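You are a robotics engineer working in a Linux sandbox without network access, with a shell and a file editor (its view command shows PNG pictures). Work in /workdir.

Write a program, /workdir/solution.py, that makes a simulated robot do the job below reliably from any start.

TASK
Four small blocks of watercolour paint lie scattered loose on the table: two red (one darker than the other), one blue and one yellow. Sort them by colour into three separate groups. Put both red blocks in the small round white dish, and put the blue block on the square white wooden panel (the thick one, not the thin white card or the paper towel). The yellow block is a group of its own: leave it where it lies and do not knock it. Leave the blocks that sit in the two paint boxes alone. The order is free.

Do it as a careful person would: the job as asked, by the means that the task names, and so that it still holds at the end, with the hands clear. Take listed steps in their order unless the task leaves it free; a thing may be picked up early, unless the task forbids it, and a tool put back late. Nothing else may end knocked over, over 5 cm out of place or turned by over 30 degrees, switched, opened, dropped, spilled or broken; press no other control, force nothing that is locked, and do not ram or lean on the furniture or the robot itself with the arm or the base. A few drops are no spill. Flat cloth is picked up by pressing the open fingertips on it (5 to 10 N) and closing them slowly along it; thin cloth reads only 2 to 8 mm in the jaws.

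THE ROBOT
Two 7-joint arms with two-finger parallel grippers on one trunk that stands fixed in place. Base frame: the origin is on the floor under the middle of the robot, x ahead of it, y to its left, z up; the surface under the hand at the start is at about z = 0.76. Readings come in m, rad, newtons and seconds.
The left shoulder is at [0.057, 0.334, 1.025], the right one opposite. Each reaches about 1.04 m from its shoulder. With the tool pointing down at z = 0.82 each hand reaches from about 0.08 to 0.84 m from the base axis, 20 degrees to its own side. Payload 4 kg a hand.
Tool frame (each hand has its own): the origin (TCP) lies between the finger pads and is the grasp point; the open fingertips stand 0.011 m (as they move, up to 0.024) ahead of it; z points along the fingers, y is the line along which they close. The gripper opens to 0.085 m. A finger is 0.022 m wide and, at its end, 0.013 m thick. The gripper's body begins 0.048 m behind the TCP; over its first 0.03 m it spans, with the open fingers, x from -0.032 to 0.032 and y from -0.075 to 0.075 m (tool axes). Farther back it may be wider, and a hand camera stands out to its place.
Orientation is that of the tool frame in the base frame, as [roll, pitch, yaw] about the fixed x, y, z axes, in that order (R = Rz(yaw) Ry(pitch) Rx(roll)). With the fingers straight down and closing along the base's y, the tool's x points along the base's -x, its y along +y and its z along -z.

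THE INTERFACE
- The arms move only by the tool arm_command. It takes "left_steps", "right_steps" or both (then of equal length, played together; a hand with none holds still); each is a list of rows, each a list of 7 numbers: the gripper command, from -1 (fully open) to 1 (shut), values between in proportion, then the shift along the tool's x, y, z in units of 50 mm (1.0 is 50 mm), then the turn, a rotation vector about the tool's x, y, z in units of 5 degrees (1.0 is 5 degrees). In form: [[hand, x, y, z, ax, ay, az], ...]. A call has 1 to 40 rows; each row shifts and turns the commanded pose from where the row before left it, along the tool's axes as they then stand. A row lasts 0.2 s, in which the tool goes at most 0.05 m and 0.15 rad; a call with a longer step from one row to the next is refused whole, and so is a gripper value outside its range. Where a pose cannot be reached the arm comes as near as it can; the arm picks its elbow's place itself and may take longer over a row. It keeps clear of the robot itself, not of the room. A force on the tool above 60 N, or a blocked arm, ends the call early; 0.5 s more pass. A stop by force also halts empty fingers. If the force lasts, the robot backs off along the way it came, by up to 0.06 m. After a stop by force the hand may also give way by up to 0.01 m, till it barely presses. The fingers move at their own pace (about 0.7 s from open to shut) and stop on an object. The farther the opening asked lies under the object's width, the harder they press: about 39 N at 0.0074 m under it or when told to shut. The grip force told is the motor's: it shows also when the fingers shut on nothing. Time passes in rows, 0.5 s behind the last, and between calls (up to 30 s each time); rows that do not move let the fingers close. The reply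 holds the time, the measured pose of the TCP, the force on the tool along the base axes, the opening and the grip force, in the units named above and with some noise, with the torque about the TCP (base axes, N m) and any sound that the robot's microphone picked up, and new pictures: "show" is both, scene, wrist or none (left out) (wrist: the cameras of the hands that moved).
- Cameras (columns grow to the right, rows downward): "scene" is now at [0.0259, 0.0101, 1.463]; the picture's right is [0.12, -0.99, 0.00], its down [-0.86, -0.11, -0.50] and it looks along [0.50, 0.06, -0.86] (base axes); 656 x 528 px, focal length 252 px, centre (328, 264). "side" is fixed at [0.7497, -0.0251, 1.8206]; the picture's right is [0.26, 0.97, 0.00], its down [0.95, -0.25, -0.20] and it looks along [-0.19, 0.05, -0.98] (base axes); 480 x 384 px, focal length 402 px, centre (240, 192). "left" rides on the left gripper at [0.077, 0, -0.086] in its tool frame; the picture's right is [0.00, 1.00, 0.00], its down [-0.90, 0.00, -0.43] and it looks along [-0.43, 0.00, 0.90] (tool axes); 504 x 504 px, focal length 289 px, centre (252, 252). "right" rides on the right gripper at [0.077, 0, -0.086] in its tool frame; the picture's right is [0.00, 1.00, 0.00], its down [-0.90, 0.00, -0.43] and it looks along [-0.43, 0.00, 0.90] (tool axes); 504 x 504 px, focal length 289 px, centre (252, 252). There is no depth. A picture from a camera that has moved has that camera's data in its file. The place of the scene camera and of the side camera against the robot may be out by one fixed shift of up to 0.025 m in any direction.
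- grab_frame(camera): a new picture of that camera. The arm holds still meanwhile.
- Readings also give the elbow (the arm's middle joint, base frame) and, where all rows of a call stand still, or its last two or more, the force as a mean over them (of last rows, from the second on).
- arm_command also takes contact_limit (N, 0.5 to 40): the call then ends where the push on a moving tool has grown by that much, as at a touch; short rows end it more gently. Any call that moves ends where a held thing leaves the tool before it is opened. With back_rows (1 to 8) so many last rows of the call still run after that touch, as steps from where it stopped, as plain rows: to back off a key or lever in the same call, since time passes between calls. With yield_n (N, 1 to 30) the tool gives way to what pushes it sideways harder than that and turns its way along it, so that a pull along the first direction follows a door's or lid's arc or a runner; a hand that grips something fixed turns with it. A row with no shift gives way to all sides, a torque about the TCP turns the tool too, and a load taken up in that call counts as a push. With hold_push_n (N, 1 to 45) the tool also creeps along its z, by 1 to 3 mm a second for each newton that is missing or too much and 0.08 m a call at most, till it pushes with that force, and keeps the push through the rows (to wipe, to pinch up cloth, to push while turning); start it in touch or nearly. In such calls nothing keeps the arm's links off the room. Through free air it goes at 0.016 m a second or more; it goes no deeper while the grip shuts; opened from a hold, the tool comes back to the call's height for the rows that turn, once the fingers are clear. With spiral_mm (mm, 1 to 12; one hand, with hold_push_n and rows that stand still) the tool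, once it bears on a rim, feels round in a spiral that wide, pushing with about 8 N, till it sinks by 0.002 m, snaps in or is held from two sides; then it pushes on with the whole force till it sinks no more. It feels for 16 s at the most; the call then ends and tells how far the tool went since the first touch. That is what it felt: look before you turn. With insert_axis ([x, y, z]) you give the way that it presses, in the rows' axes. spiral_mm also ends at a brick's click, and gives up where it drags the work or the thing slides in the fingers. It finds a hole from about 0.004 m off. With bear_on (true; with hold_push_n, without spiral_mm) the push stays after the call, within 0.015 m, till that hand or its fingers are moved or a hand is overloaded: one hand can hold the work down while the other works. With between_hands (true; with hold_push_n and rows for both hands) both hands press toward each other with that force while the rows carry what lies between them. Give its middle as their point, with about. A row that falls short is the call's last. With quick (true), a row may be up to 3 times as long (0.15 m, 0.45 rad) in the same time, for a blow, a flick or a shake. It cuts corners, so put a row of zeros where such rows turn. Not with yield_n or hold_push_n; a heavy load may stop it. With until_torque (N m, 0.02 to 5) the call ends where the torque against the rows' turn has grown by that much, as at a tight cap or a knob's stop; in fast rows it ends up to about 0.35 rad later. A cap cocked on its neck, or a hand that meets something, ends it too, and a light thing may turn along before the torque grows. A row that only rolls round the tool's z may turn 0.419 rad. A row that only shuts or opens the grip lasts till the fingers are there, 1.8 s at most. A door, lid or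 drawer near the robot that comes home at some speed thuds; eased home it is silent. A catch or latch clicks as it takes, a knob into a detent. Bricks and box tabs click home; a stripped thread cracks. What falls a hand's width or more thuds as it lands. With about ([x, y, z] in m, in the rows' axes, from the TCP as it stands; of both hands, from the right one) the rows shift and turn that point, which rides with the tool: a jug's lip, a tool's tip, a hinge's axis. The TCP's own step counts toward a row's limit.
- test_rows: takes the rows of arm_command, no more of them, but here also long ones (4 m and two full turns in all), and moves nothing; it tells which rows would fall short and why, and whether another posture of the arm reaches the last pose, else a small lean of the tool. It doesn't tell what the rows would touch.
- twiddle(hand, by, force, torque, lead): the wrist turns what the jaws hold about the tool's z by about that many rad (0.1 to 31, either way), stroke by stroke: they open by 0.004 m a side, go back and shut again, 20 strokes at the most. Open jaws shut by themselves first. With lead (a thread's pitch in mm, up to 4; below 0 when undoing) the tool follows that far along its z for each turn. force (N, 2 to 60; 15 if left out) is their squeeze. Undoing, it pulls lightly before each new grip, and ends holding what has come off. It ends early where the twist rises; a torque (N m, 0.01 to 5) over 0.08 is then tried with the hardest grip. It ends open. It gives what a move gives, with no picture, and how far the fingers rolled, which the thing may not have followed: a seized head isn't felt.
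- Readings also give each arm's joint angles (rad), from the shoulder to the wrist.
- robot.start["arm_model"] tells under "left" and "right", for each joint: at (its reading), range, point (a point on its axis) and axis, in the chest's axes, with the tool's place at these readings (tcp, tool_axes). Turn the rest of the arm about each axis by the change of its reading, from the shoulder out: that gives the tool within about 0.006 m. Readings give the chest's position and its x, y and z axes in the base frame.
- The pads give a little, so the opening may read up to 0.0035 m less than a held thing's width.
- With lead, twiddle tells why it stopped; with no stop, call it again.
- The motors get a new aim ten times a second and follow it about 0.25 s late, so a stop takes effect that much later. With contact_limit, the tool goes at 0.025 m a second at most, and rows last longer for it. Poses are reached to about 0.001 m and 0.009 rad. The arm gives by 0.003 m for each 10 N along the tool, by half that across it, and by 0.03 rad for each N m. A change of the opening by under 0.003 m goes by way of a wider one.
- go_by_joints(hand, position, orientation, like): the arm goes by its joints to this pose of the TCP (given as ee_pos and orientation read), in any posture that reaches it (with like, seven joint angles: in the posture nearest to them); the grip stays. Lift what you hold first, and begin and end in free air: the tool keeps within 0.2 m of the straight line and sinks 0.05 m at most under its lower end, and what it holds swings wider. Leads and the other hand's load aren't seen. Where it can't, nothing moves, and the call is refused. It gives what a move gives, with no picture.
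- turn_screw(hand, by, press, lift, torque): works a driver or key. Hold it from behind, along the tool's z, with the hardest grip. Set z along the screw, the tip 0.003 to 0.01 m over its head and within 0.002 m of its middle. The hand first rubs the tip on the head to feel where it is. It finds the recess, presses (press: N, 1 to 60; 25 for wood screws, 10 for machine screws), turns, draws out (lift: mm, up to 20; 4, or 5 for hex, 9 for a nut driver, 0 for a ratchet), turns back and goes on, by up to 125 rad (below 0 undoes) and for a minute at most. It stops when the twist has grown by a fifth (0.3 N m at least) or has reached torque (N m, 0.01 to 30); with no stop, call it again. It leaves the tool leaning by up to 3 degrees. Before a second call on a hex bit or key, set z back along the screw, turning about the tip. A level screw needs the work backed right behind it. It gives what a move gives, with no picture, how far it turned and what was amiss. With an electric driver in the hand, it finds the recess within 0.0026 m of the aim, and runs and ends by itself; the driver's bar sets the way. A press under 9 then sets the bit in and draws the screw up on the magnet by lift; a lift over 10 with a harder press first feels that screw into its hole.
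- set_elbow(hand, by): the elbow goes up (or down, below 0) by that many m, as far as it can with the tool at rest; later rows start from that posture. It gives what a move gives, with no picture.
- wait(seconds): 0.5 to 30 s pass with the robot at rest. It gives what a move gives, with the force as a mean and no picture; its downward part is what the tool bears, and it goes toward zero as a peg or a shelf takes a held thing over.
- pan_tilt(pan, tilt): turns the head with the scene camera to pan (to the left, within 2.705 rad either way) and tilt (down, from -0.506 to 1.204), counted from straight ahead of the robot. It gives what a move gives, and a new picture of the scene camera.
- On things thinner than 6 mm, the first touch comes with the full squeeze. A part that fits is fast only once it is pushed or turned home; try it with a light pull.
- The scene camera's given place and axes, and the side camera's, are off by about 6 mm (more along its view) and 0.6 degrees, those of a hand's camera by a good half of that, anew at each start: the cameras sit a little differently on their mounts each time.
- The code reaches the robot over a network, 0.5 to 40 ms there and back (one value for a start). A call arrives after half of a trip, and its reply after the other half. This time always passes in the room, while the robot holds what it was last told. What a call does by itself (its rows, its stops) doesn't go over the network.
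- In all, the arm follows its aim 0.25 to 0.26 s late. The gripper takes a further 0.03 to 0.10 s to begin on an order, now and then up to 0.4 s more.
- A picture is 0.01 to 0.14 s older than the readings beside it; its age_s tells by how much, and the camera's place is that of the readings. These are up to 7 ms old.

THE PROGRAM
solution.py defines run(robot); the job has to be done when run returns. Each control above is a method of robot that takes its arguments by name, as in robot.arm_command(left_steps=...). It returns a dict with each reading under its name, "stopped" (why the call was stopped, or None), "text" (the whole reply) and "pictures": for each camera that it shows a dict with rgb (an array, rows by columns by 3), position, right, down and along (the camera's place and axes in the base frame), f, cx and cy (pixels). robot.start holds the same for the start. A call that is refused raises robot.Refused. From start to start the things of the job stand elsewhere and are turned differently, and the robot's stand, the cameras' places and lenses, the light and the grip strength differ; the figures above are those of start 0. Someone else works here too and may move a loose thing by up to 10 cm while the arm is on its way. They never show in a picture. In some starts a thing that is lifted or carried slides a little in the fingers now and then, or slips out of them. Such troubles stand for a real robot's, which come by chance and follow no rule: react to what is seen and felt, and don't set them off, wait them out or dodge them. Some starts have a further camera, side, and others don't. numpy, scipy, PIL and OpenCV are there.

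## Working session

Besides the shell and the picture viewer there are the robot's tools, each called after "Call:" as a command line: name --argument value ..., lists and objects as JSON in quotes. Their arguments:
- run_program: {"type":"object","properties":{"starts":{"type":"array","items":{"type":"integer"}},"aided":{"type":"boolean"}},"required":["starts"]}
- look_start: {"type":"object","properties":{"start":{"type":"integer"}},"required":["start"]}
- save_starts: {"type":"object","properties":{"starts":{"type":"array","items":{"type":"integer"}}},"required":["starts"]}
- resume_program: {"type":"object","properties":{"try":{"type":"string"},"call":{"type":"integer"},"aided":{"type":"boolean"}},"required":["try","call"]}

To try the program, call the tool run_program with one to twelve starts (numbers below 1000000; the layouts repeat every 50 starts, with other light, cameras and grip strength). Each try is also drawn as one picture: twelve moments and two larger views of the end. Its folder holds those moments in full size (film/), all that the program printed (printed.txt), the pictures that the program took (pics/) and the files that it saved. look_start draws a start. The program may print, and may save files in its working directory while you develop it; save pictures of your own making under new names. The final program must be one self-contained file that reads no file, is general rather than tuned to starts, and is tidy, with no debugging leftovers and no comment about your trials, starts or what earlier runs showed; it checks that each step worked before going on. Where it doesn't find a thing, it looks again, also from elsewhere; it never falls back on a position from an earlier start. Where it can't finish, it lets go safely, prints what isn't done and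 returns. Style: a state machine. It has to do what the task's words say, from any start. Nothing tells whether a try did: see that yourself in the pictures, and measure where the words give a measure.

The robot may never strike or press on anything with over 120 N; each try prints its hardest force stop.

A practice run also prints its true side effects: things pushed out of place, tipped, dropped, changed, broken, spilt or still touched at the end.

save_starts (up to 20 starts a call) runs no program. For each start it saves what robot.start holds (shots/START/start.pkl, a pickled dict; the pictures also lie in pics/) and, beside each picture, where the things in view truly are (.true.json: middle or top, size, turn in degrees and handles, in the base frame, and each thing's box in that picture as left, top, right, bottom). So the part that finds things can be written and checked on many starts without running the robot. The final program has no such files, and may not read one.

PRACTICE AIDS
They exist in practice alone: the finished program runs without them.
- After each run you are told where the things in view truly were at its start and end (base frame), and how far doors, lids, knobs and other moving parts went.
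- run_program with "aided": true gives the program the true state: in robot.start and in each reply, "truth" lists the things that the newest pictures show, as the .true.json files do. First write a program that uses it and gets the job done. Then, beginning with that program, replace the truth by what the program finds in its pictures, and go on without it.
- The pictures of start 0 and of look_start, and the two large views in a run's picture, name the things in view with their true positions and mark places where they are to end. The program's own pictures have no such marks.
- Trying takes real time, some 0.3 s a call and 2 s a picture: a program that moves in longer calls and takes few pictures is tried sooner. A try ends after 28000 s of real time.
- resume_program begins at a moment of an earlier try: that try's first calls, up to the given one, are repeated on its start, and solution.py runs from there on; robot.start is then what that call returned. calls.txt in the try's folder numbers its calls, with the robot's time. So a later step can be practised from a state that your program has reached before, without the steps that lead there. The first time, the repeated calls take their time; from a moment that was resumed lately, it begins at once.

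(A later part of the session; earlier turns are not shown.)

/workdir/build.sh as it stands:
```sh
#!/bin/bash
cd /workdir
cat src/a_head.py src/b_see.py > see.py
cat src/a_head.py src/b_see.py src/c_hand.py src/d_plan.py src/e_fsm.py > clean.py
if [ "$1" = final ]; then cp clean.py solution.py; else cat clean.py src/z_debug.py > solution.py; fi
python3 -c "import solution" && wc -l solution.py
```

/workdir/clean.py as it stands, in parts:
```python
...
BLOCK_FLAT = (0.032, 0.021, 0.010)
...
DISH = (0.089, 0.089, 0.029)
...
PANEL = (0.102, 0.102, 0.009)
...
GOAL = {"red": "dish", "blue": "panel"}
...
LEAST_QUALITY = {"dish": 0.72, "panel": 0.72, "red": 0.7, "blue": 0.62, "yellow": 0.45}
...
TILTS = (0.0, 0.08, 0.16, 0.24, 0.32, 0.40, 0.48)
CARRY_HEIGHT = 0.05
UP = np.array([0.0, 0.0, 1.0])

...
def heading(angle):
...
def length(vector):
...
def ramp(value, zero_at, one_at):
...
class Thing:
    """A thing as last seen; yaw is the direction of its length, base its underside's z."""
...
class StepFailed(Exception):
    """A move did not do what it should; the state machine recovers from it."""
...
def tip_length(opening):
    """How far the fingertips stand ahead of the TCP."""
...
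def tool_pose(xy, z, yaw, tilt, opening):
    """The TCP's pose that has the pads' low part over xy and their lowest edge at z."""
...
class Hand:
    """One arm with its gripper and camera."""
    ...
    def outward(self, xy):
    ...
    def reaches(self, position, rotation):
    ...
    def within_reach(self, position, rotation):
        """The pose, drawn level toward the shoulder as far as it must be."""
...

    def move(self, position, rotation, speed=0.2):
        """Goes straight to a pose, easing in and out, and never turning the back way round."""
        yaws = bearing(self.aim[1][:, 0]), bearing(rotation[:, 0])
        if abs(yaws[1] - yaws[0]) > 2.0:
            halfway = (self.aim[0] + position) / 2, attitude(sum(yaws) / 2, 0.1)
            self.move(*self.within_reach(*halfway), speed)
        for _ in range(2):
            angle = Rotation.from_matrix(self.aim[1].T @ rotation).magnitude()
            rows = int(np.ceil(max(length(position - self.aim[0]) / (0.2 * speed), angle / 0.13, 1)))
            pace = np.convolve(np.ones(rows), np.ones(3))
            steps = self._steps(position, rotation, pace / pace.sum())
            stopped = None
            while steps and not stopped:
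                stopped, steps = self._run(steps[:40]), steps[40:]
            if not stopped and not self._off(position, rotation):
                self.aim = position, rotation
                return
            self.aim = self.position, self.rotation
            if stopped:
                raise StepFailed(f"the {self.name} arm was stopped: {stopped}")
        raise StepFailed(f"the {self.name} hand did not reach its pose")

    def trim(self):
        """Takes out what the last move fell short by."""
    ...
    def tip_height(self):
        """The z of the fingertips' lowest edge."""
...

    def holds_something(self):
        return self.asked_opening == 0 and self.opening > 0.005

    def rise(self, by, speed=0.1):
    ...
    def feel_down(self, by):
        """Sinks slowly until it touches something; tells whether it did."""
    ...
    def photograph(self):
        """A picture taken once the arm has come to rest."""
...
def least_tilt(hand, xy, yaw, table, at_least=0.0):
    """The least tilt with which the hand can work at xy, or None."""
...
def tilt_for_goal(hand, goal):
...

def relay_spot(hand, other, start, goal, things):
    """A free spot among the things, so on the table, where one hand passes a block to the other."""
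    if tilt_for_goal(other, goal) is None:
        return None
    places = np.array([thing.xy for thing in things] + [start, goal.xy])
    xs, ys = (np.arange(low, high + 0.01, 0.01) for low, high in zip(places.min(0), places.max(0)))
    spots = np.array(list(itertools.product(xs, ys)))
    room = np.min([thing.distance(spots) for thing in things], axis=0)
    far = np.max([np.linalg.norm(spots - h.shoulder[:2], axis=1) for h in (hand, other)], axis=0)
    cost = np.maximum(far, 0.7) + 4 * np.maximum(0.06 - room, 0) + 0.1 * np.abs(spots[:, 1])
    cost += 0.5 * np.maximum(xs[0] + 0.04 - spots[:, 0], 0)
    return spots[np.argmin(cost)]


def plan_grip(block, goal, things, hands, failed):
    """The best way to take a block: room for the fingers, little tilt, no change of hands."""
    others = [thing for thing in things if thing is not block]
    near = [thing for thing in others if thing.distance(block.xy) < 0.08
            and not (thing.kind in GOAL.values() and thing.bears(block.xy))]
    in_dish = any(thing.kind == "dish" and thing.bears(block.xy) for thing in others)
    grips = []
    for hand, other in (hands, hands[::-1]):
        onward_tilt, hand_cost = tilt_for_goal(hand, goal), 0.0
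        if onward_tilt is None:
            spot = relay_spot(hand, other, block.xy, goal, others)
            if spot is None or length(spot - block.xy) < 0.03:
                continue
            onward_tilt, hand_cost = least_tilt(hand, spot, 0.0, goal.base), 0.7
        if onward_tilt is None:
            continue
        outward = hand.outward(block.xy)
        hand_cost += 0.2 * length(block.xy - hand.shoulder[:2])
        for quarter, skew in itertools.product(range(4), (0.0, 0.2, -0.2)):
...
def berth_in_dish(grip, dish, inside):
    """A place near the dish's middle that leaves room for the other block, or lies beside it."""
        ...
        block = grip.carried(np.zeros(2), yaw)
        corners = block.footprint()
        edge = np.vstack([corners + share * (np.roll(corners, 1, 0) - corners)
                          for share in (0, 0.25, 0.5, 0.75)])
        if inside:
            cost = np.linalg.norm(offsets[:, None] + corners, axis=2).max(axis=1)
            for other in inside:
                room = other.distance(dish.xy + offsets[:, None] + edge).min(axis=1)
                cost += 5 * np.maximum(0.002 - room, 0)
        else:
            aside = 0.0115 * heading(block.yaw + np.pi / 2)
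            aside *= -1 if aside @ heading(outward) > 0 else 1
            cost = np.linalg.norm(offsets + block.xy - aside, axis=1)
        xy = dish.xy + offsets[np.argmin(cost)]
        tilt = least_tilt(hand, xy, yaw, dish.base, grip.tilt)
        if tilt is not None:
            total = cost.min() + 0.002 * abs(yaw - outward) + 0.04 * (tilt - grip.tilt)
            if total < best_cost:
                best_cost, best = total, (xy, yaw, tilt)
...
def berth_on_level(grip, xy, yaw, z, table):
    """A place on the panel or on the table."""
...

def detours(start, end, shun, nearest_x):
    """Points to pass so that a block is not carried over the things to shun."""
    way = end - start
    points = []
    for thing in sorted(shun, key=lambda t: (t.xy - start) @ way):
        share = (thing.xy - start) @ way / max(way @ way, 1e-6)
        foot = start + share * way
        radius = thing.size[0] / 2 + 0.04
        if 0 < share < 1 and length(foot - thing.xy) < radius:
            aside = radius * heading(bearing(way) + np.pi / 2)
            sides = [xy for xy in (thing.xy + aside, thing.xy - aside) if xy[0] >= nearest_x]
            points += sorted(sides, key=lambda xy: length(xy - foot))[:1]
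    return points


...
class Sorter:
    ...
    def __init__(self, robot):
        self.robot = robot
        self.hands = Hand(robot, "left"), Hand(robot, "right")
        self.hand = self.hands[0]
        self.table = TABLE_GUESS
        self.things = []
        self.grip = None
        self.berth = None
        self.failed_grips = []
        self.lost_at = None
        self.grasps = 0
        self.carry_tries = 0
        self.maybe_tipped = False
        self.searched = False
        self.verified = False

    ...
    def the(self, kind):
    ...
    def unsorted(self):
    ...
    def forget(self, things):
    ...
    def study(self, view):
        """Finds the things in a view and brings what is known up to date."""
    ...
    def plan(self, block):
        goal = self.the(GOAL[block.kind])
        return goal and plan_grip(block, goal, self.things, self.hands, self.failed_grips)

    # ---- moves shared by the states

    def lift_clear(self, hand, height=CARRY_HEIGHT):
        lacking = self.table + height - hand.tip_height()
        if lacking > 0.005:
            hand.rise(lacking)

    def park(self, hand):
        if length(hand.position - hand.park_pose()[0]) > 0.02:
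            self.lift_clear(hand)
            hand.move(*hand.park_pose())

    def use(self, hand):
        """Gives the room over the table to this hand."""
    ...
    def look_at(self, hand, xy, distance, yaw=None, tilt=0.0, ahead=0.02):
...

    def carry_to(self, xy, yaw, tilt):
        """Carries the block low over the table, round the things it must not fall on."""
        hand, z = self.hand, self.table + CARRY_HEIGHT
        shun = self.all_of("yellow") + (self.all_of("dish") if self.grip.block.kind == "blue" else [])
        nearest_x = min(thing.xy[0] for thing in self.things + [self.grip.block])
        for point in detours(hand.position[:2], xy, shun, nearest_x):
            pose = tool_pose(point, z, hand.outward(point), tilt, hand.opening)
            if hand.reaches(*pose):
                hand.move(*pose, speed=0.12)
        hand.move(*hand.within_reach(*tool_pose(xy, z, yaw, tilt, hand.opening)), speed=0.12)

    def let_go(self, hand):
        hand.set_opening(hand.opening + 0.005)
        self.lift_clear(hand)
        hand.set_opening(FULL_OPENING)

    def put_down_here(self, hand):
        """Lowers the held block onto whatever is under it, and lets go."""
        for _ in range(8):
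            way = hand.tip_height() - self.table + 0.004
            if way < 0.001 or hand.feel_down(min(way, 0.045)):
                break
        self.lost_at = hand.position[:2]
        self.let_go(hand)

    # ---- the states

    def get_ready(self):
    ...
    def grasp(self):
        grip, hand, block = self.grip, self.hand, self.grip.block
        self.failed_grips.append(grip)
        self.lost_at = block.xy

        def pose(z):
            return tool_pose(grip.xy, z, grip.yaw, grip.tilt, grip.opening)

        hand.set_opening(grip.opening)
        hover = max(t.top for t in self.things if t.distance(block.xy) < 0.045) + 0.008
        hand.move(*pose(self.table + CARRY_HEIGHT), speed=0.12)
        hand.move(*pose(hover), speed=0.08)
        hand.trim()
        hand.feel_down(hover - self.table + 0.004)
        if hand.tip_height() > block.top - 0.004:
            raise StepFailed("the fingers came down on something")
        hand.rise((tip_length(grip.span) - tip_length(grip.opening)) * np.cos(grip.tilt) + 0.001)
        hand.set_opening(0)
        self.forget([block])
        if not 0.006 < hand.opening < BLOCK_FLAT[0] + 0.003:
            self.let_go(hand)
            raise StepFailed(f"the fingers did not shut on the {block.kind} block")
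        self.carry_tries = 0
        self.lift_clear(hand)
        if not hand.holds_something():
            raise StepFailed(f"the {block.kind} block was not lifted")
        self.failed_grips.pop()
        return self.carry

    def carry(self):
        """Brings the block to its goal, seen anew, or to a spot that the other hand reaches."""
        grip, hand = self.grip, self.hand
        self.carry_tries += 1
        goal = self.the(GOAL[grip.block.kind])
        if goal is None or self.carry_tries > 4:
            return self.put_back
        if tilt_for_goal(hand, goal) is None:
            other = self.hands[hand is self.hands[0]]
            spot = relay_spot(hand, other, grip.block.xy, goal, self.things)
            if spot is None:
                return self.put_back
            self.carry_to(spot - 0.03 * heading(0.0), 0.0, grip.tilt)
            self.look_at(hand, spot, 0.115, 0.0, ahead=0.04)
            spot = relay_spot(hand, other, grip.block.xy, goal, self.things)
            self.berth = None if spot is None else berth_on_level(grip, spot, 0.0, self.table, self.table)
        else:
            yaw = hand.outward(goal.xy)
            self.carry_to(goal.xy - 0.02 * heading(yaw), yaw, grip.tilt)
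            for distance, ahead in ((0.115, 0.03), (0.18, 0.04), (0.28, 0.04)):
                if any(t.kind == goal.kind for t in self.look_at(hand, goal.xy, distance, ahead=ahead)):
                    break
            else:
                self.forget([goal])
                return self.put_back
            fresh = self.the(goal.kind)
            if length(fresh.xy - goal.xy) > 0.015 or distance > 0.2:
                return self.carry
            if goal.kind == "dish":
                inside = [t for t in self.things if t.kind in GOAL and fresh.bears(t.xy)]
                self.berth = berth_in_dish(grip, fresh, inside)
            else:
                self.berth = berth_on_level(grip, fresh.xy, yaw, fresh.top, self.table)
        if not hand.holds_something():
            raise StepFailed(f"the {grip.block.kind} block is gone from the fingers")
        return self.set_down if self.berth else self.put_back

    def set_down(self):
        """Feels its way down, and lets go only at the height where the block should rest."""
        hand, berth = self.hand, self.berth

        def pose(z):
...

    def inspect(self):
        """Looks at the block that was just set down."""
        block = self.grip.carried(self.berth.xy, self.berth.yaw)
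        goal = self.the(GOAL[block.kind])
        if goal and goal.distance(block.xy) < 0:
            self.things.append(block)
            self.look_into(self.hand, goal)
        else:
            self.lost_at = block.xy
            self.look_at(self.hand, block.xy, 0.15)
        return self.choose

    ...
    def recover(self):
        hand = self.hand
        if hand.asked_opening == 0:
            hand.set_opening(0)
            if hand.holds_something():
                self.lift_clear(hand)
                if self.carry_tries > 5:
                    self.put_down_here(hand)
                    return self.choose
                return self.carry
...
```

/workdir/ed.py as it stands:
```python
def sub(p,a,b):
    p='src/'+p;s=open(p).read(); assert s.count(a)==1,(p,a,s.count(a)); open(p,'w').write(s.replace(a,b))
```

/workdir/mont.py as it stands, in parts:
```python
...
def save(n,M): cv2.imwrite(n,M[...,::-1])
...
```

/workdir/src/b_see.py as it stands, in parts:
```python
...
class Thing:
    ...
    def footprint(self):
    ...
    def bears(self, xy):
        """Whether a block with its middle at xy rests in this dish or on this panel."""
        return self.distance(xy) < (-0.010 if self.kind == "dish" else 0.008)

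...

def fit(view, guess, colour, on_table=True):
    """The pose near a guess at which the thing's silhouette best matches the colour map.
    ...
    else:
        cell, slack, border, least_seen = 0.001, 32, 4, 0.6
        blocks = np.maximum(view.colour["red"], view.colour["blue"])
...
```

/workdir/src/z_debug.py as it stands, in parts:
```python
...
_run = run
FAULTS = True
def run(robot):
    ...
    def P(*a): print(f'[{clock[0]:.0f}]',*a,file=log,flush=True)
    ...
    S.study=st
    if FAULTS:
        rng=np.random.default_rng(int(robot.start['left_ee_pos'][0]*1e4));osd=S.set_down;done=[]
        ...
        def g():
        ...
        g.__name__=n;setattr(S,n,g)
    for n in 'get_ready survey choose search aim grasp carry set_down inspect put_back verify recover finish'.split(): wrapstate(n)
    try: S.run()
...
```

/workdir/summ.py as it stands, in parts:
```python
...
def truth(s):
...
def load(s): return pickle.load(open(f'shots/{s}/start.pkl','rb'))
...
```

```bash
cd /workdir && python3 - <<'E'
from ed import sub
import re
# head
sub('a_head.py',"CARRY_HEIGHT = 0.05\n","CLEAR_HEIGHT = 0.05\n")
# see
sub('b_see.py','''(-0.010 if self.kind == "dish" else 0.008)''','''(-0.010 if self.kind == "dish" else 0.0)''')
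sub('b_see.py','def fit(view, guess, colour, on_table=True):','def fit(view, guess, colour, on_table=True, least_seen=0.6):')
sub('b_see.py','cell, slack, border, least_seen = 0.001, 32, 4, 0.6','cell, slack, border = 0.001, 32, 4')
# plan
s=open('src/d_plan.py').read().replace('CARRY_HEIGHT','CLEAR_HEIGHT')
s=s[:s.index('def detours')]+'''def carry_route(start, end, things, spots):
    """The points of a short way on which the block, should it slip, falls on none of the things."""
    spots = np.vstack([end, spots])
    shares = np.linspace(0, 1, 40)[:, None, None]
    cost = np.r_[-0.02, np.zeros(len(spots) - 1)]
    for point in (start, end):
        way = point + shares * (spots - point)
        risk = sum((30 if thing.kind == "yellow" else 10) * ramp(thing.distance(way), 0.04, 0.015)
                   for thing in things)
        cost += np.linalg.norm(spots - point, axis=1) * (1 + risk + np.zeros(way.shape[:2])).mean(axis=0)
    best = np.argmin(cost)
    return [spots[best], end] if best else [end]


def carry_height(start, end, things, table):
    """The fingertips' z for a straight carry: low, so that a slip is harmless, but over all things."""
    way = np.linspace(start, end, 50)
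    tops = [thing.top for thing in things if thing.distance(way).min() < 0.035]
    return max([table + 0.013] + tops) + 0.009
'''
open('src/d_plan.py','w').write(s)
sub('d_plan.py','''def relay_spot(hand, other, start, goal, things):
    """A free spot among the things, so on the table, where one hand passes a block to the other."""
    if tilt_for_goal(other, goal) is None:
        return None
    places = np.array([thing.xy for thing in things] + [start, goal.xy])
    xs, ys = (np.arange(low, high + 0.01, 0.01) for low, high in zip(places.min(0), places.max(0)))
    spots = np.array(list(itertools.product(xs, ys)))
''','''def spots_among(things):
    """A grid of spots that lie among the things, and so are on the table."""
    places = np.array([thing.xy for thing in things])
    xs, ys = (np.arange(low, high + 0.01, 0.01) for low, high in zip(places.min(0), places.max(0)))
    return np.array(list(itertools.product(xs, ys)))


def relay_spot(hand, other, block, goal, things):
    """A free spot on the table where one hand passes a block to the other."""
    if tilt_for_goal(other, goal) is None:
        return None
    spots = spots_among(things + [block])
''')
sub('d_plan.py',"np.maximum(xs[0] + 0.04 - spots[:, 0], 0)","np.maximum(spots[0, 0] + 0.04 - spots[:, 0], 0)")
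sub('d_plan.py',"relay_spot(hand, other, block.xy, goal, others)","relay_spot(hand, other, block, goal, others)")
sub('d_plan.py','''    near = [thing for thing in others if thing.distance(block.xy) < 0.08
            and not (thing.kind in GOAL.values() and thing.bears(block.xy))]
    in_dish = any(thing.kind == "dish" and thing.bears(block.xy) for thing in others)
''','''    under = [thing for thing in others if thing.kind in GOAL.values() and thing.floor == block.base]
    near = [thing for thing in others if thing.distance(block.xy) < 0.08 and thing not in under]
    in_dish = any(thing.kind == "dish" for thing in under)
''')
sub('d_plan.py',"aside = 0.0115 * heading","aside = 0.012 * heading")
sub('d_plan.py',"np.maximum(0.002 - room, 0)","np.maximum(0.004 - room, 0)")
# fsm
s=open('src/e_fsm.py').read()
a=s.index('    def carry_to(');b=s.index('    def let_go(')
s=s[:a]+'''    def carry_to(self, xy, yaw, tilt):
        """Carries the block low over the table, and round the things on the way."""
        hand, block = self.hand, self.grip.block
        shun = [thing for thing in self.things if thing.distance(xy) > 0.01]
        spots = [spot for spot in spots_among(self.things + [block])[::3]
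                 if least_tilt(hand, spot, hand.outward(spot), self.table, tilt) == tilt]
        route = carry_route(hand.tip_xy(), xy, shun, np.reshape(spots, (-1, 2)))
        for point in route:
            z = carry_height(hand.tip_xy(), point, self.things, self.table)
            self.lift_to(hand, z)
            turned_to = yaw if point is route[-1] else hand.outward(point)
            hand.move(*hand.within_reach(*tool_pose(point, z, turned_to, tilt, hand.opening)), speed=0.12)

    def see_goal_again(self, goal):
        """The goal as the carrying hand sees it: past its fingers or, failing that, from higher up."""
        view = self.hand.photograph()
        fresh = fit(view, goal, view.colour[goal.kind], least_seen=0.3)
        if fresh.quality > LEAST_QUALITY[goal.kind] and length(fresh.xy - goal.xy) < 0.012:
            return fresh
        for distance in (0.115, 0.18, 0.28):
            for thing in self.look_at(self.hand, goal.xy, distance, ahead=0.04):
                if thing.kind == goal.kind:
                    return thing
        self.forget([goal])
        return None

'''+s[b:]
a=s.index('    def carry(self)');b=s.index('    def inspect(')
s=s[:a]+'''    def carry(self):
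        """Brings the block to its goal, seen anew, or to a spot that the other hand reaches."""
        grip, hand = self.grip, self.hand
        self.carry_tries += 1
        goal = self.the(GOAL[grip.block.kind])
        if goal is None or self.carry_tries > 4:
            return self.put_back
        if tilt_for_goal(hand, goal) is None:
            return self.relay
        yaw = hand.outward(goal.xy)
        self.carry_to(goal.xy - 0.018 * heading(yaw), yaw, grip.tilt)
        fresh = self.see_goal_again(goal)
        if fresh is None:
            return self.put_back
        if length(fresh.xy - goal.xy) > 0.015:
            return self.carry
        if goal.kind == "dish":
            inside = [t for t in self.things if t.kind in GOAL and fresh.bears(t.xy)]
            self.berth = berth_in_dish(grip, fresh, inside)
        else:
            self.berth = berth_on_level(grip, fresh.xy, yaw, fresh.top, self.table)
        return self.set_down if self.berth else self.put_back

    def relay(self):
        """Brings the block to a spot that is seen to be free, for the other hand to take over."""
        grip, hand = self.grip, self.hand
        other = self.hands[hand is self.hands[0]]
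        goal = self.the(GOAL[grip.block.kind])
        spot = relay_spot(hand, other, grip.block, goal, self.things)
        if spot is None:
            return self.put_back
        self.carry_to(spot - [0.03, 0], 0.0, grip.tilt)
        self.study(hand.photograph())
        if min(thing.distance(spot) for thing in self.things) < 0.03:
            return self.carry
        self.berth = berth_on_level(grip, spot, 0.0, self.table, self.table)
        return self.set_down if self.berth else self.put_back

    def set_down(self):
        """Feels its way down, and lets go only at the height where the block should rest."""
        hand, berth = self.hand, self.berth
        self.check_held()
        self.carry_to(berth.xy, berth.yaw, berth.tilt)
        hand.trim()
        touched = hand.feel_down(hand.tip_height() - berth.lowest)
        self.check_held()
        if berth.must_touch and not touched:
            raise StepFailed("there is nothing under the block")
        if hand.tip_height() > berth.highest and self.carry_tries < 3:
            raise StepFailed("the block or a finger came down on something")
        if touched:
            hand.rise(0.001)
        self.let_go(hand)
        return self.inspect

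'''+s[b:]
open('src/e_fsm.py','w').write(s)
sub('e_fsm.py','''    def lift_clear(self, hand, height=CARRY_HEIGHT):
        lacking = self.table + height - hand.tip_height()
        if lacking > 0.005:
            hand.rise(lacking)
''','''    def lift_to(self, hand, z):
        if hand.tip_height() < z - 0.002:
            hand.rise(z - hand.tip_height())

    def lift_clear(self, hand):
        self.lift_to(hand, self.table + CLEAR_HEIGHT)

    def check_held(self):
        if not self.hand.holds_something():
            raise StepFailed(f"the {self.grip.block.kind} block is gone from the fingers")
''')
sub('e_fsm.py',"hand.move(*pose(self.table + CARRY_HEIGHT), speed=0.12)","hand.move(*pose(self.table + CLEAR_HEIGHT), speed=0.12)")
sub('e_fsm.py','''        self.lift_clear(hand)
        if not hand.holds_something():
            raise StepFailed(f"the {block.kind} block was not lifted")
''','''        self.lift_to(hand, carry_height(block.xy, block.xy, self.things, self.table))
        self.check_held()
''')
sub('e_fsm.py','''            if hand.holds_something():
                self.lift_clear(hand)
                if self.carry_tries''','''            if hand.holds_something():
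                if self.carry_tries''')
sub('e_fsm.py','''        return goal and plan_grip(block, goal, self.things, self.hands, self.failed_grips)
''','''        if goal is None:
            return None
        grip = plan_grip(block, goal, self.things, self.hands, self.failed_grips)
        panel = self.the("panel")
        if grip is None and panel and panel.distance(block.footprint()).min() < 0:
            block.base = panel.floor  # It leans on the panel's edge, so a finger may stand there.
            grip = plan_grip(block, goal, self.things, self.hands, self.failed_grips)
        return grip
''')
sub('c_hand.py','''    def holds_something(self):''','''    def tip_xy(self):
        return (self.position + tip_length(self.opening) * self.rotation[:, 2])[:2]

    def holds_something(self):''')
sub('z_debug.py',"grasp carry set_down","grasp carry relay set_down")
sub('z_debug.py',"FAULTS = True","FAULTS = False")
sub('z_debug.py',"    if FAULTS:","""    osg=S.see_goal_again
    def sg(g):
        r=osg(g);tr=T.get('mixing' if g.kind=='dish' else 'white')
        P('   again',g.kind,'was',g.xy.round(4),'now',r and r.xy.round(4),r and round(r.quality,2),'true',tr and tr['centre'][:2],f'tip {(S.hand.tip_height()-.76)*1000:.0f}');return r
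    S.see_goal_again=sg
    if FAULTS:""")
E
./build.sh; grep -n "CARRY_HEIGHT" clean.py; python3 t4.py | head -30
```

```text
1203 solution.py
0 l t0.00 sp21 o39 c0.22 | l t0.00 sp21 o39 c0.12 | r t0.00 sp21 o39 c0.09 0.2s
1 r t0.40 sp21 o39 c0.53 | l t0.00 sp21 o39 c0.14 | r t0.16 sp21 o39 c0.28 0.1s
2 l t0.00 sp21 o39 c0.14 | l t0.00 sp21 o39 c0.12 | r t0.24 sp21 o39 c0.35 0.1s
3 r t0.16 sp21 o39 c0.24 | l t0.00 sp21 o39 c0.16 | r t0.00 sp21 o39 c0.10 0.2s
4 r t0.32 sp32 o50 c0.59 | l t0.24 sp32 o50 c0.53 | r t0.08 sp21 o39 c0.19 0.1s
5 l t0.00 sp21 o39 c0.12 | l t0.16 sp21 o39 c0.32 | r t0.24 sp21 o39 c0.37 0.1s
6 l t0.24 sp21 o39 c0.36 | l t0.00 sp21 o39 c0.15 | r t0.08 sp32 o50 c0.33 0.1s
7 l t0.24 sp21 o39 c0.38 | l t0.08 sp21 o39 c0.19 | l t0.08 sp21 o39 c0.17 0.1s
8 r t0.16 sp21 o39 c0.31 | l t0.00 sp21 o39 c0.11 | r t0.00 sp21 o39 c0.15 0.3s
9 l t0.00 sp21 o39 c0.14 | l t0.00 sp21 o39 c0.22 | l t0.24 sp21 o39 c0.36 0.1s
10 l t0.00 sp21 o39 c0.11 | l t0.00 sp32 o50 c0.31 | r t0.00 sp21 o39 c0.10 0.2s
11 l t0.24 sp21 o39 c0.36 | l t0.40 sp21 o39 c0.55 | r t0.24 sp21 o39 c0.39 0.1s
12 l t0.00 sp21 o39 c0.10 | l t0.00 sp21 o39 c0.11 | l t0.00 sp21 o39 c0.09 0.2s
13 l t0.24 sp32 o50 c0.51 | l t0.24 sp21 o39 c0.33 | r t0.32 sp21 o39 c0.47 0.2s
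14 l t0.48 sp32 o54 c1.07 | l t0.08 sp21 o39 c0.18 | r t0.24 sp32 o50 c0.51 0.2s
15 l t0.24 sp21 o39 c0.39 | l t0.08 sp21 o39 c0.17 | r t0.00 sp21 o39 c0.14 0.2s
16 r t0.08 sp21 o39 c0.89 RELAY | l t0.32 sp21 o33 c0.88 | r t0.24 sp32 o50 c0.54 0.2s
17 l t0.00 sp32 o50 c0.32 | l t0.00 sp32 o50 c0.30 | l t0.40 sp21 o39 c0.52 0.4s
18 l t0.40 sp21 o39 c0.52 | l t0.24 sp32 o50 c0.51 | r t0.08 sp32 o50 c0.35 0.1s
19 l t0.00 sp21 o39 c0.13 | l t0.00 sp21 o39 c0.14 | l t0.00 sp21 o39 c0.80 RELAY 0.1s
20 l t0.00 sp21 o39 c0.11 | l t0.32 sp32 o50 c0.60 | r t0.40 sp21 o39 c0.53 0.2s
21 l t0.00 sp21 o39 c0.10 | l t0.08 sp21 o39 c0.20 | l t0.24 sp21 o39 c0.33 0.2s
22 r t0.40 sp32 o50 c1.37 RELAY | l t0.16 sp21 o39 c0.25 | r t0.24 sp32 o50 c0.49 0.1s
23 r t0.00 sp21 o39 c0.81 RELAY | l t0.32 sp21 o39 c0.48 | r t0.40 sp21 o39 c0.54 0.1s
24 l t0.16 sp21 o39 c0.29 | l t0.16 sp32 o50 c0.43 | r t0.00 sp21 o39 c0.12 0.1s
25 l t0.00 sp21 o39 c0.13 | l t0.00 sp21 o39 c0.13 | l t0.16 sp21 o39 c0.29 0.3s
26 l t0.16 sp32 o50 c0.44 | l t0.16 sp21 o39 c0.25 | l t0.00 sp21 o39 c0.76 RELAY 0.2s
27 l t0.16 sp21 o39 c0.28 | l t0.00 sp21 o39 c0.15 | r t0.24 sp32 o50 c0.51 0.2s
28 r t0.08 sp21 o39 c0.19 | l t0.00 sp21 o39 c0.10 | r t0.16 sp32 o50 c0.42 0.2s
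29 l t0.40 sp21 o39 c0.58 | l t0.40 sp21 o39 c0.54 | r t0.24 sp21 o39 c0.39 0.2s
```

```bash
cd /workdir && python3 - <<'E'
from ed import sub
sub('e_fsm.py','''        hand, block = self.hand, self.grip.block
        shun = [thing for thing in self.things if thing.distance(xy) > 0.01]
        spots = [spot for spot in spots_among(self.things + [block])[::3]
                 if least_tilt(hand, spot, hand.outward(spot), self.table, tilt) == tilt]
        route = carry_route(hand.tip_xy(), xy, shun, np.reshape(spots, (-1, 2)))
''','''        hand = self.hand
        shun = [thing for thing in self.things if thing.kind not in GOAL] + self.unsorted()
        spots = spots_among(self.things + [self.grip.block])
        spots = spots[np.linalg.norm(spots - hand.shoulder[:2], axis=1) < hand.radius(self.table, tilt)]
        route = carry_route(hand.tip_xy(), xy, shun, spots)
''')
sub('c_hand.py','''    def move(self, position''','''    def radius(self, table, tilt):
        """How far out from the shoulder the hand can work with this tilt."""
        too_far = tool_pose(self.shoulder[:2] + [2, 0], table + CLEAR_HEIGHT, 0.0, tilt, 0.0)
        return self.within_reach(*too_far)[0][0] - self.shoulder[0]

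    def move(self, position''')
sub('d_plan.py','''        risk = sum((30 if thing.kind == "yellow" else 10) * ramp(thing.distance(way), 0.04, 0.015)
                   for thing in things)
        cost += np.linalg.norm(spots - point, axis=1) * (1 + risk + np.zeros(way.shape[:2])).mean(axis=0)
''','''        toll = np.ones(way.shape[:2])
        for thing in things:
            toll += (30 if thing.kind == "yellow" else 10) * ramp(thing.distance(way), 0.04, 0.015)
        cost += np.linalg.norm(spots - point, axis=1) * toll.mean(axis=0)
''')
E
./build.sh; cat > t9.py <<'E'
from clean import *
from summ import *
import time
from PIL import Image
class R: pass
tiles=[]
for s in range(30):
    r=R();r.start=load(s);T={n.split()[0]:t for n,t in truth(s).items()}
    H=Hand(r,'left'),Hand(r,'right')
    th={n:Thing(k,np.array(T[n]['centre'][:2]),np.radians(T[n]['yaw']+90),{'dish':DISH,'panel':PANEL}.get(k,BLOCK_FLAT),0.76) for n,k in dict(scarlet='red',crimson='red',cobalt='blue',lemon='yellow',mixing='dish',white='panel').items()}
    im=np.full((150,420,3),90,np.uint8);px=lambda p:np.int32(np.c_[(0.58-np.atleast_2d(p)[:,1])*330,(0.92-np.atleast_2d(p)[:,0])*330])
    C=dict(red=(255,0,0),blue=(0,100,255),yellow=(255,255,0),dish=(255,255,255),panel=(220,220,220))
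    for t in th.values(): cv2.fillPoly(im,[px(t.footprint())],C[t.kind])
    for n in('scarlet','crimson','cobalt'):
        goal=th['white' if n=='cobalt' else 'mixing'];g=plan_grip(th[n],goal,list(th.values()),H,[]);h=g.hand
        oth=[t for t in th.values() if t is not th[n]]
        end=goal.xy-0.018*heading(h.outward(goal.xy))
        if tilt_for_goal(h,goal) is None: end=relay_spot(h,H[h is H[0]],th[n],goal,oth)-[0.03,0]
        t0=time.time();sp=spots_among(list(th.values()));sp=sp[np.linalg.norm(sp-h.shoulder[:2],axis=1)<h.radius(.76,g.tilt)]
        rt=carry_route(g.xy,end,oth,sp);dt=time.time()-t0
        cv2.polylines(im,[px(np.array([g.xy]+rt))],False,(255,150,150) if n!='cobalt' else (120,200,255),1,cv2.LINE_AA)
    cv2.putText(im,f'{s} {dt:.2f}s',(2,12),0,.4,(0,255,0));im[-1]=0;im[:,-1]=0;tiles.append(im)
Image.fromarray(np.vstack([np.hstack(tiles[i:i+3]) for i in range(0,30,3)])).save('pics/t9.png')
E
python3 t9.py
```

```text
1209 solution.py
```

View /workdir/pics/t9.png

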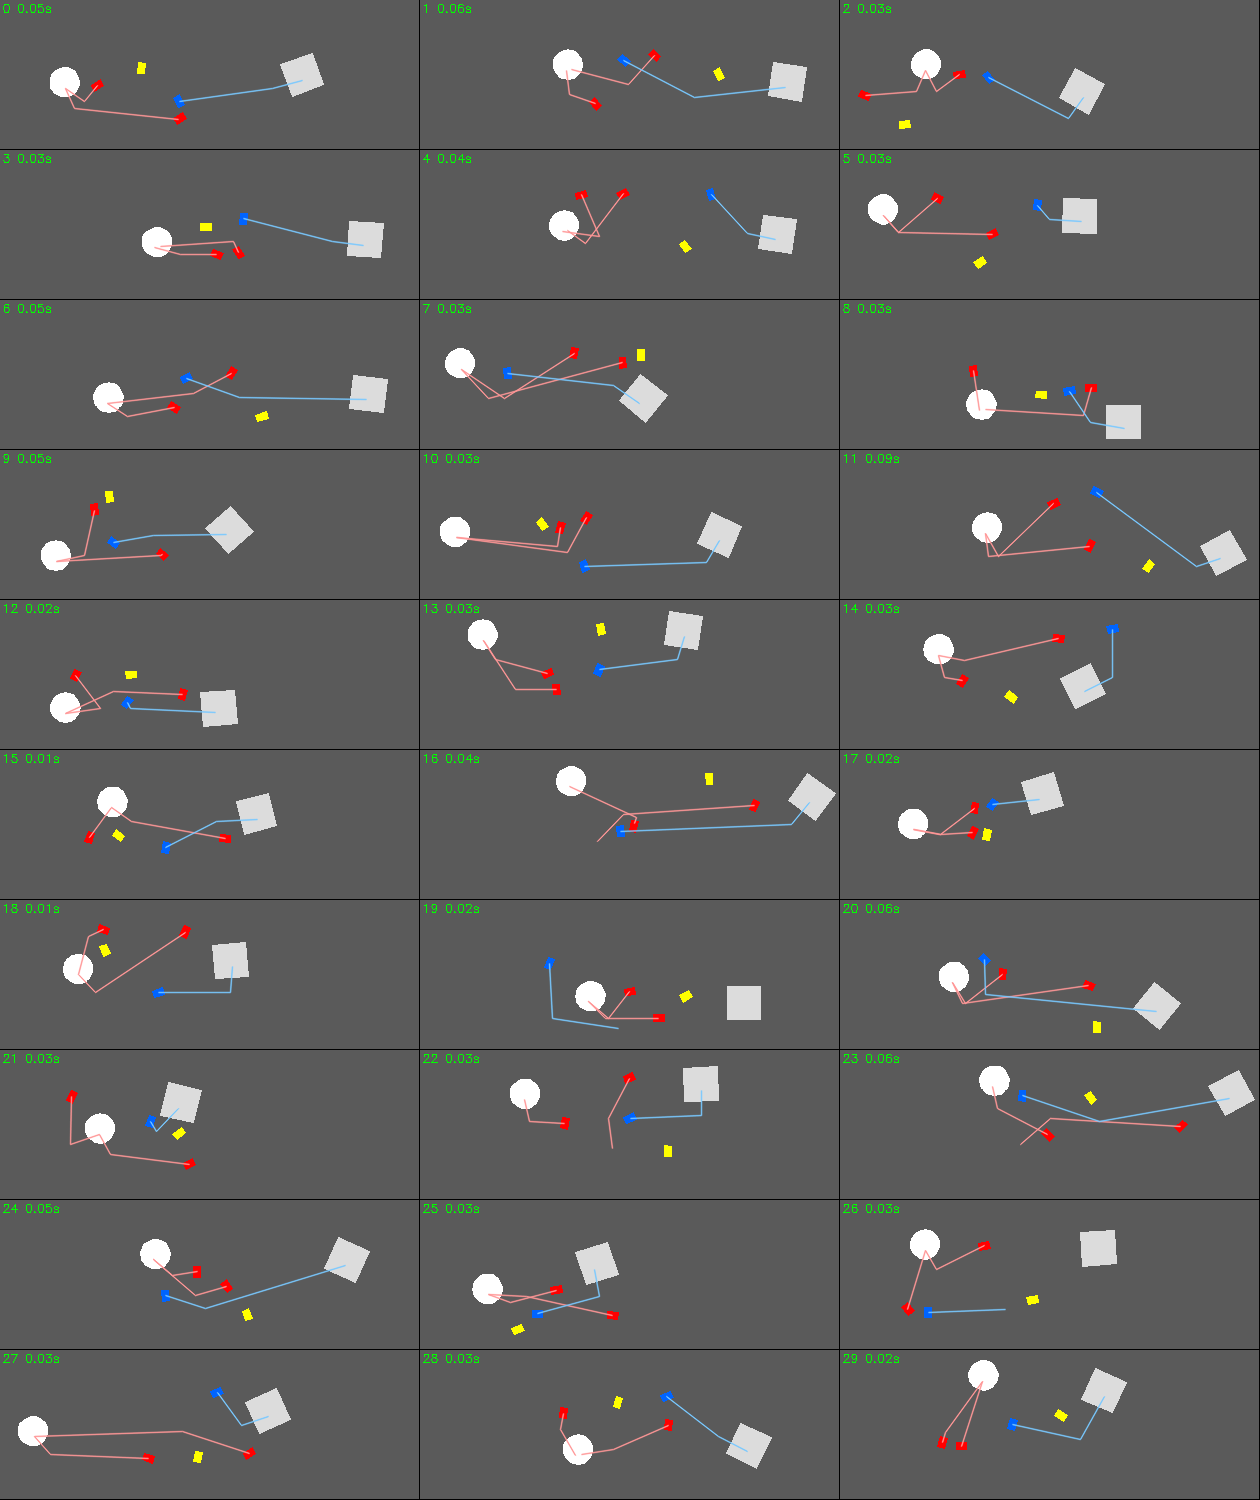

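```bash
cd /workdir && python3 - <<'E'
from ed import sub
sub('e_fsm.py','''        shun = [thing for thing in self.things if thing.kind not in GOAL] + self.unsorted()
''','''        shun = [t for t in self.things if t.kind not in GOAL and t.distance(xy) > 0] + self.unsorted()
''')
E
./build.sh
```

```text
1209 solution.py
```

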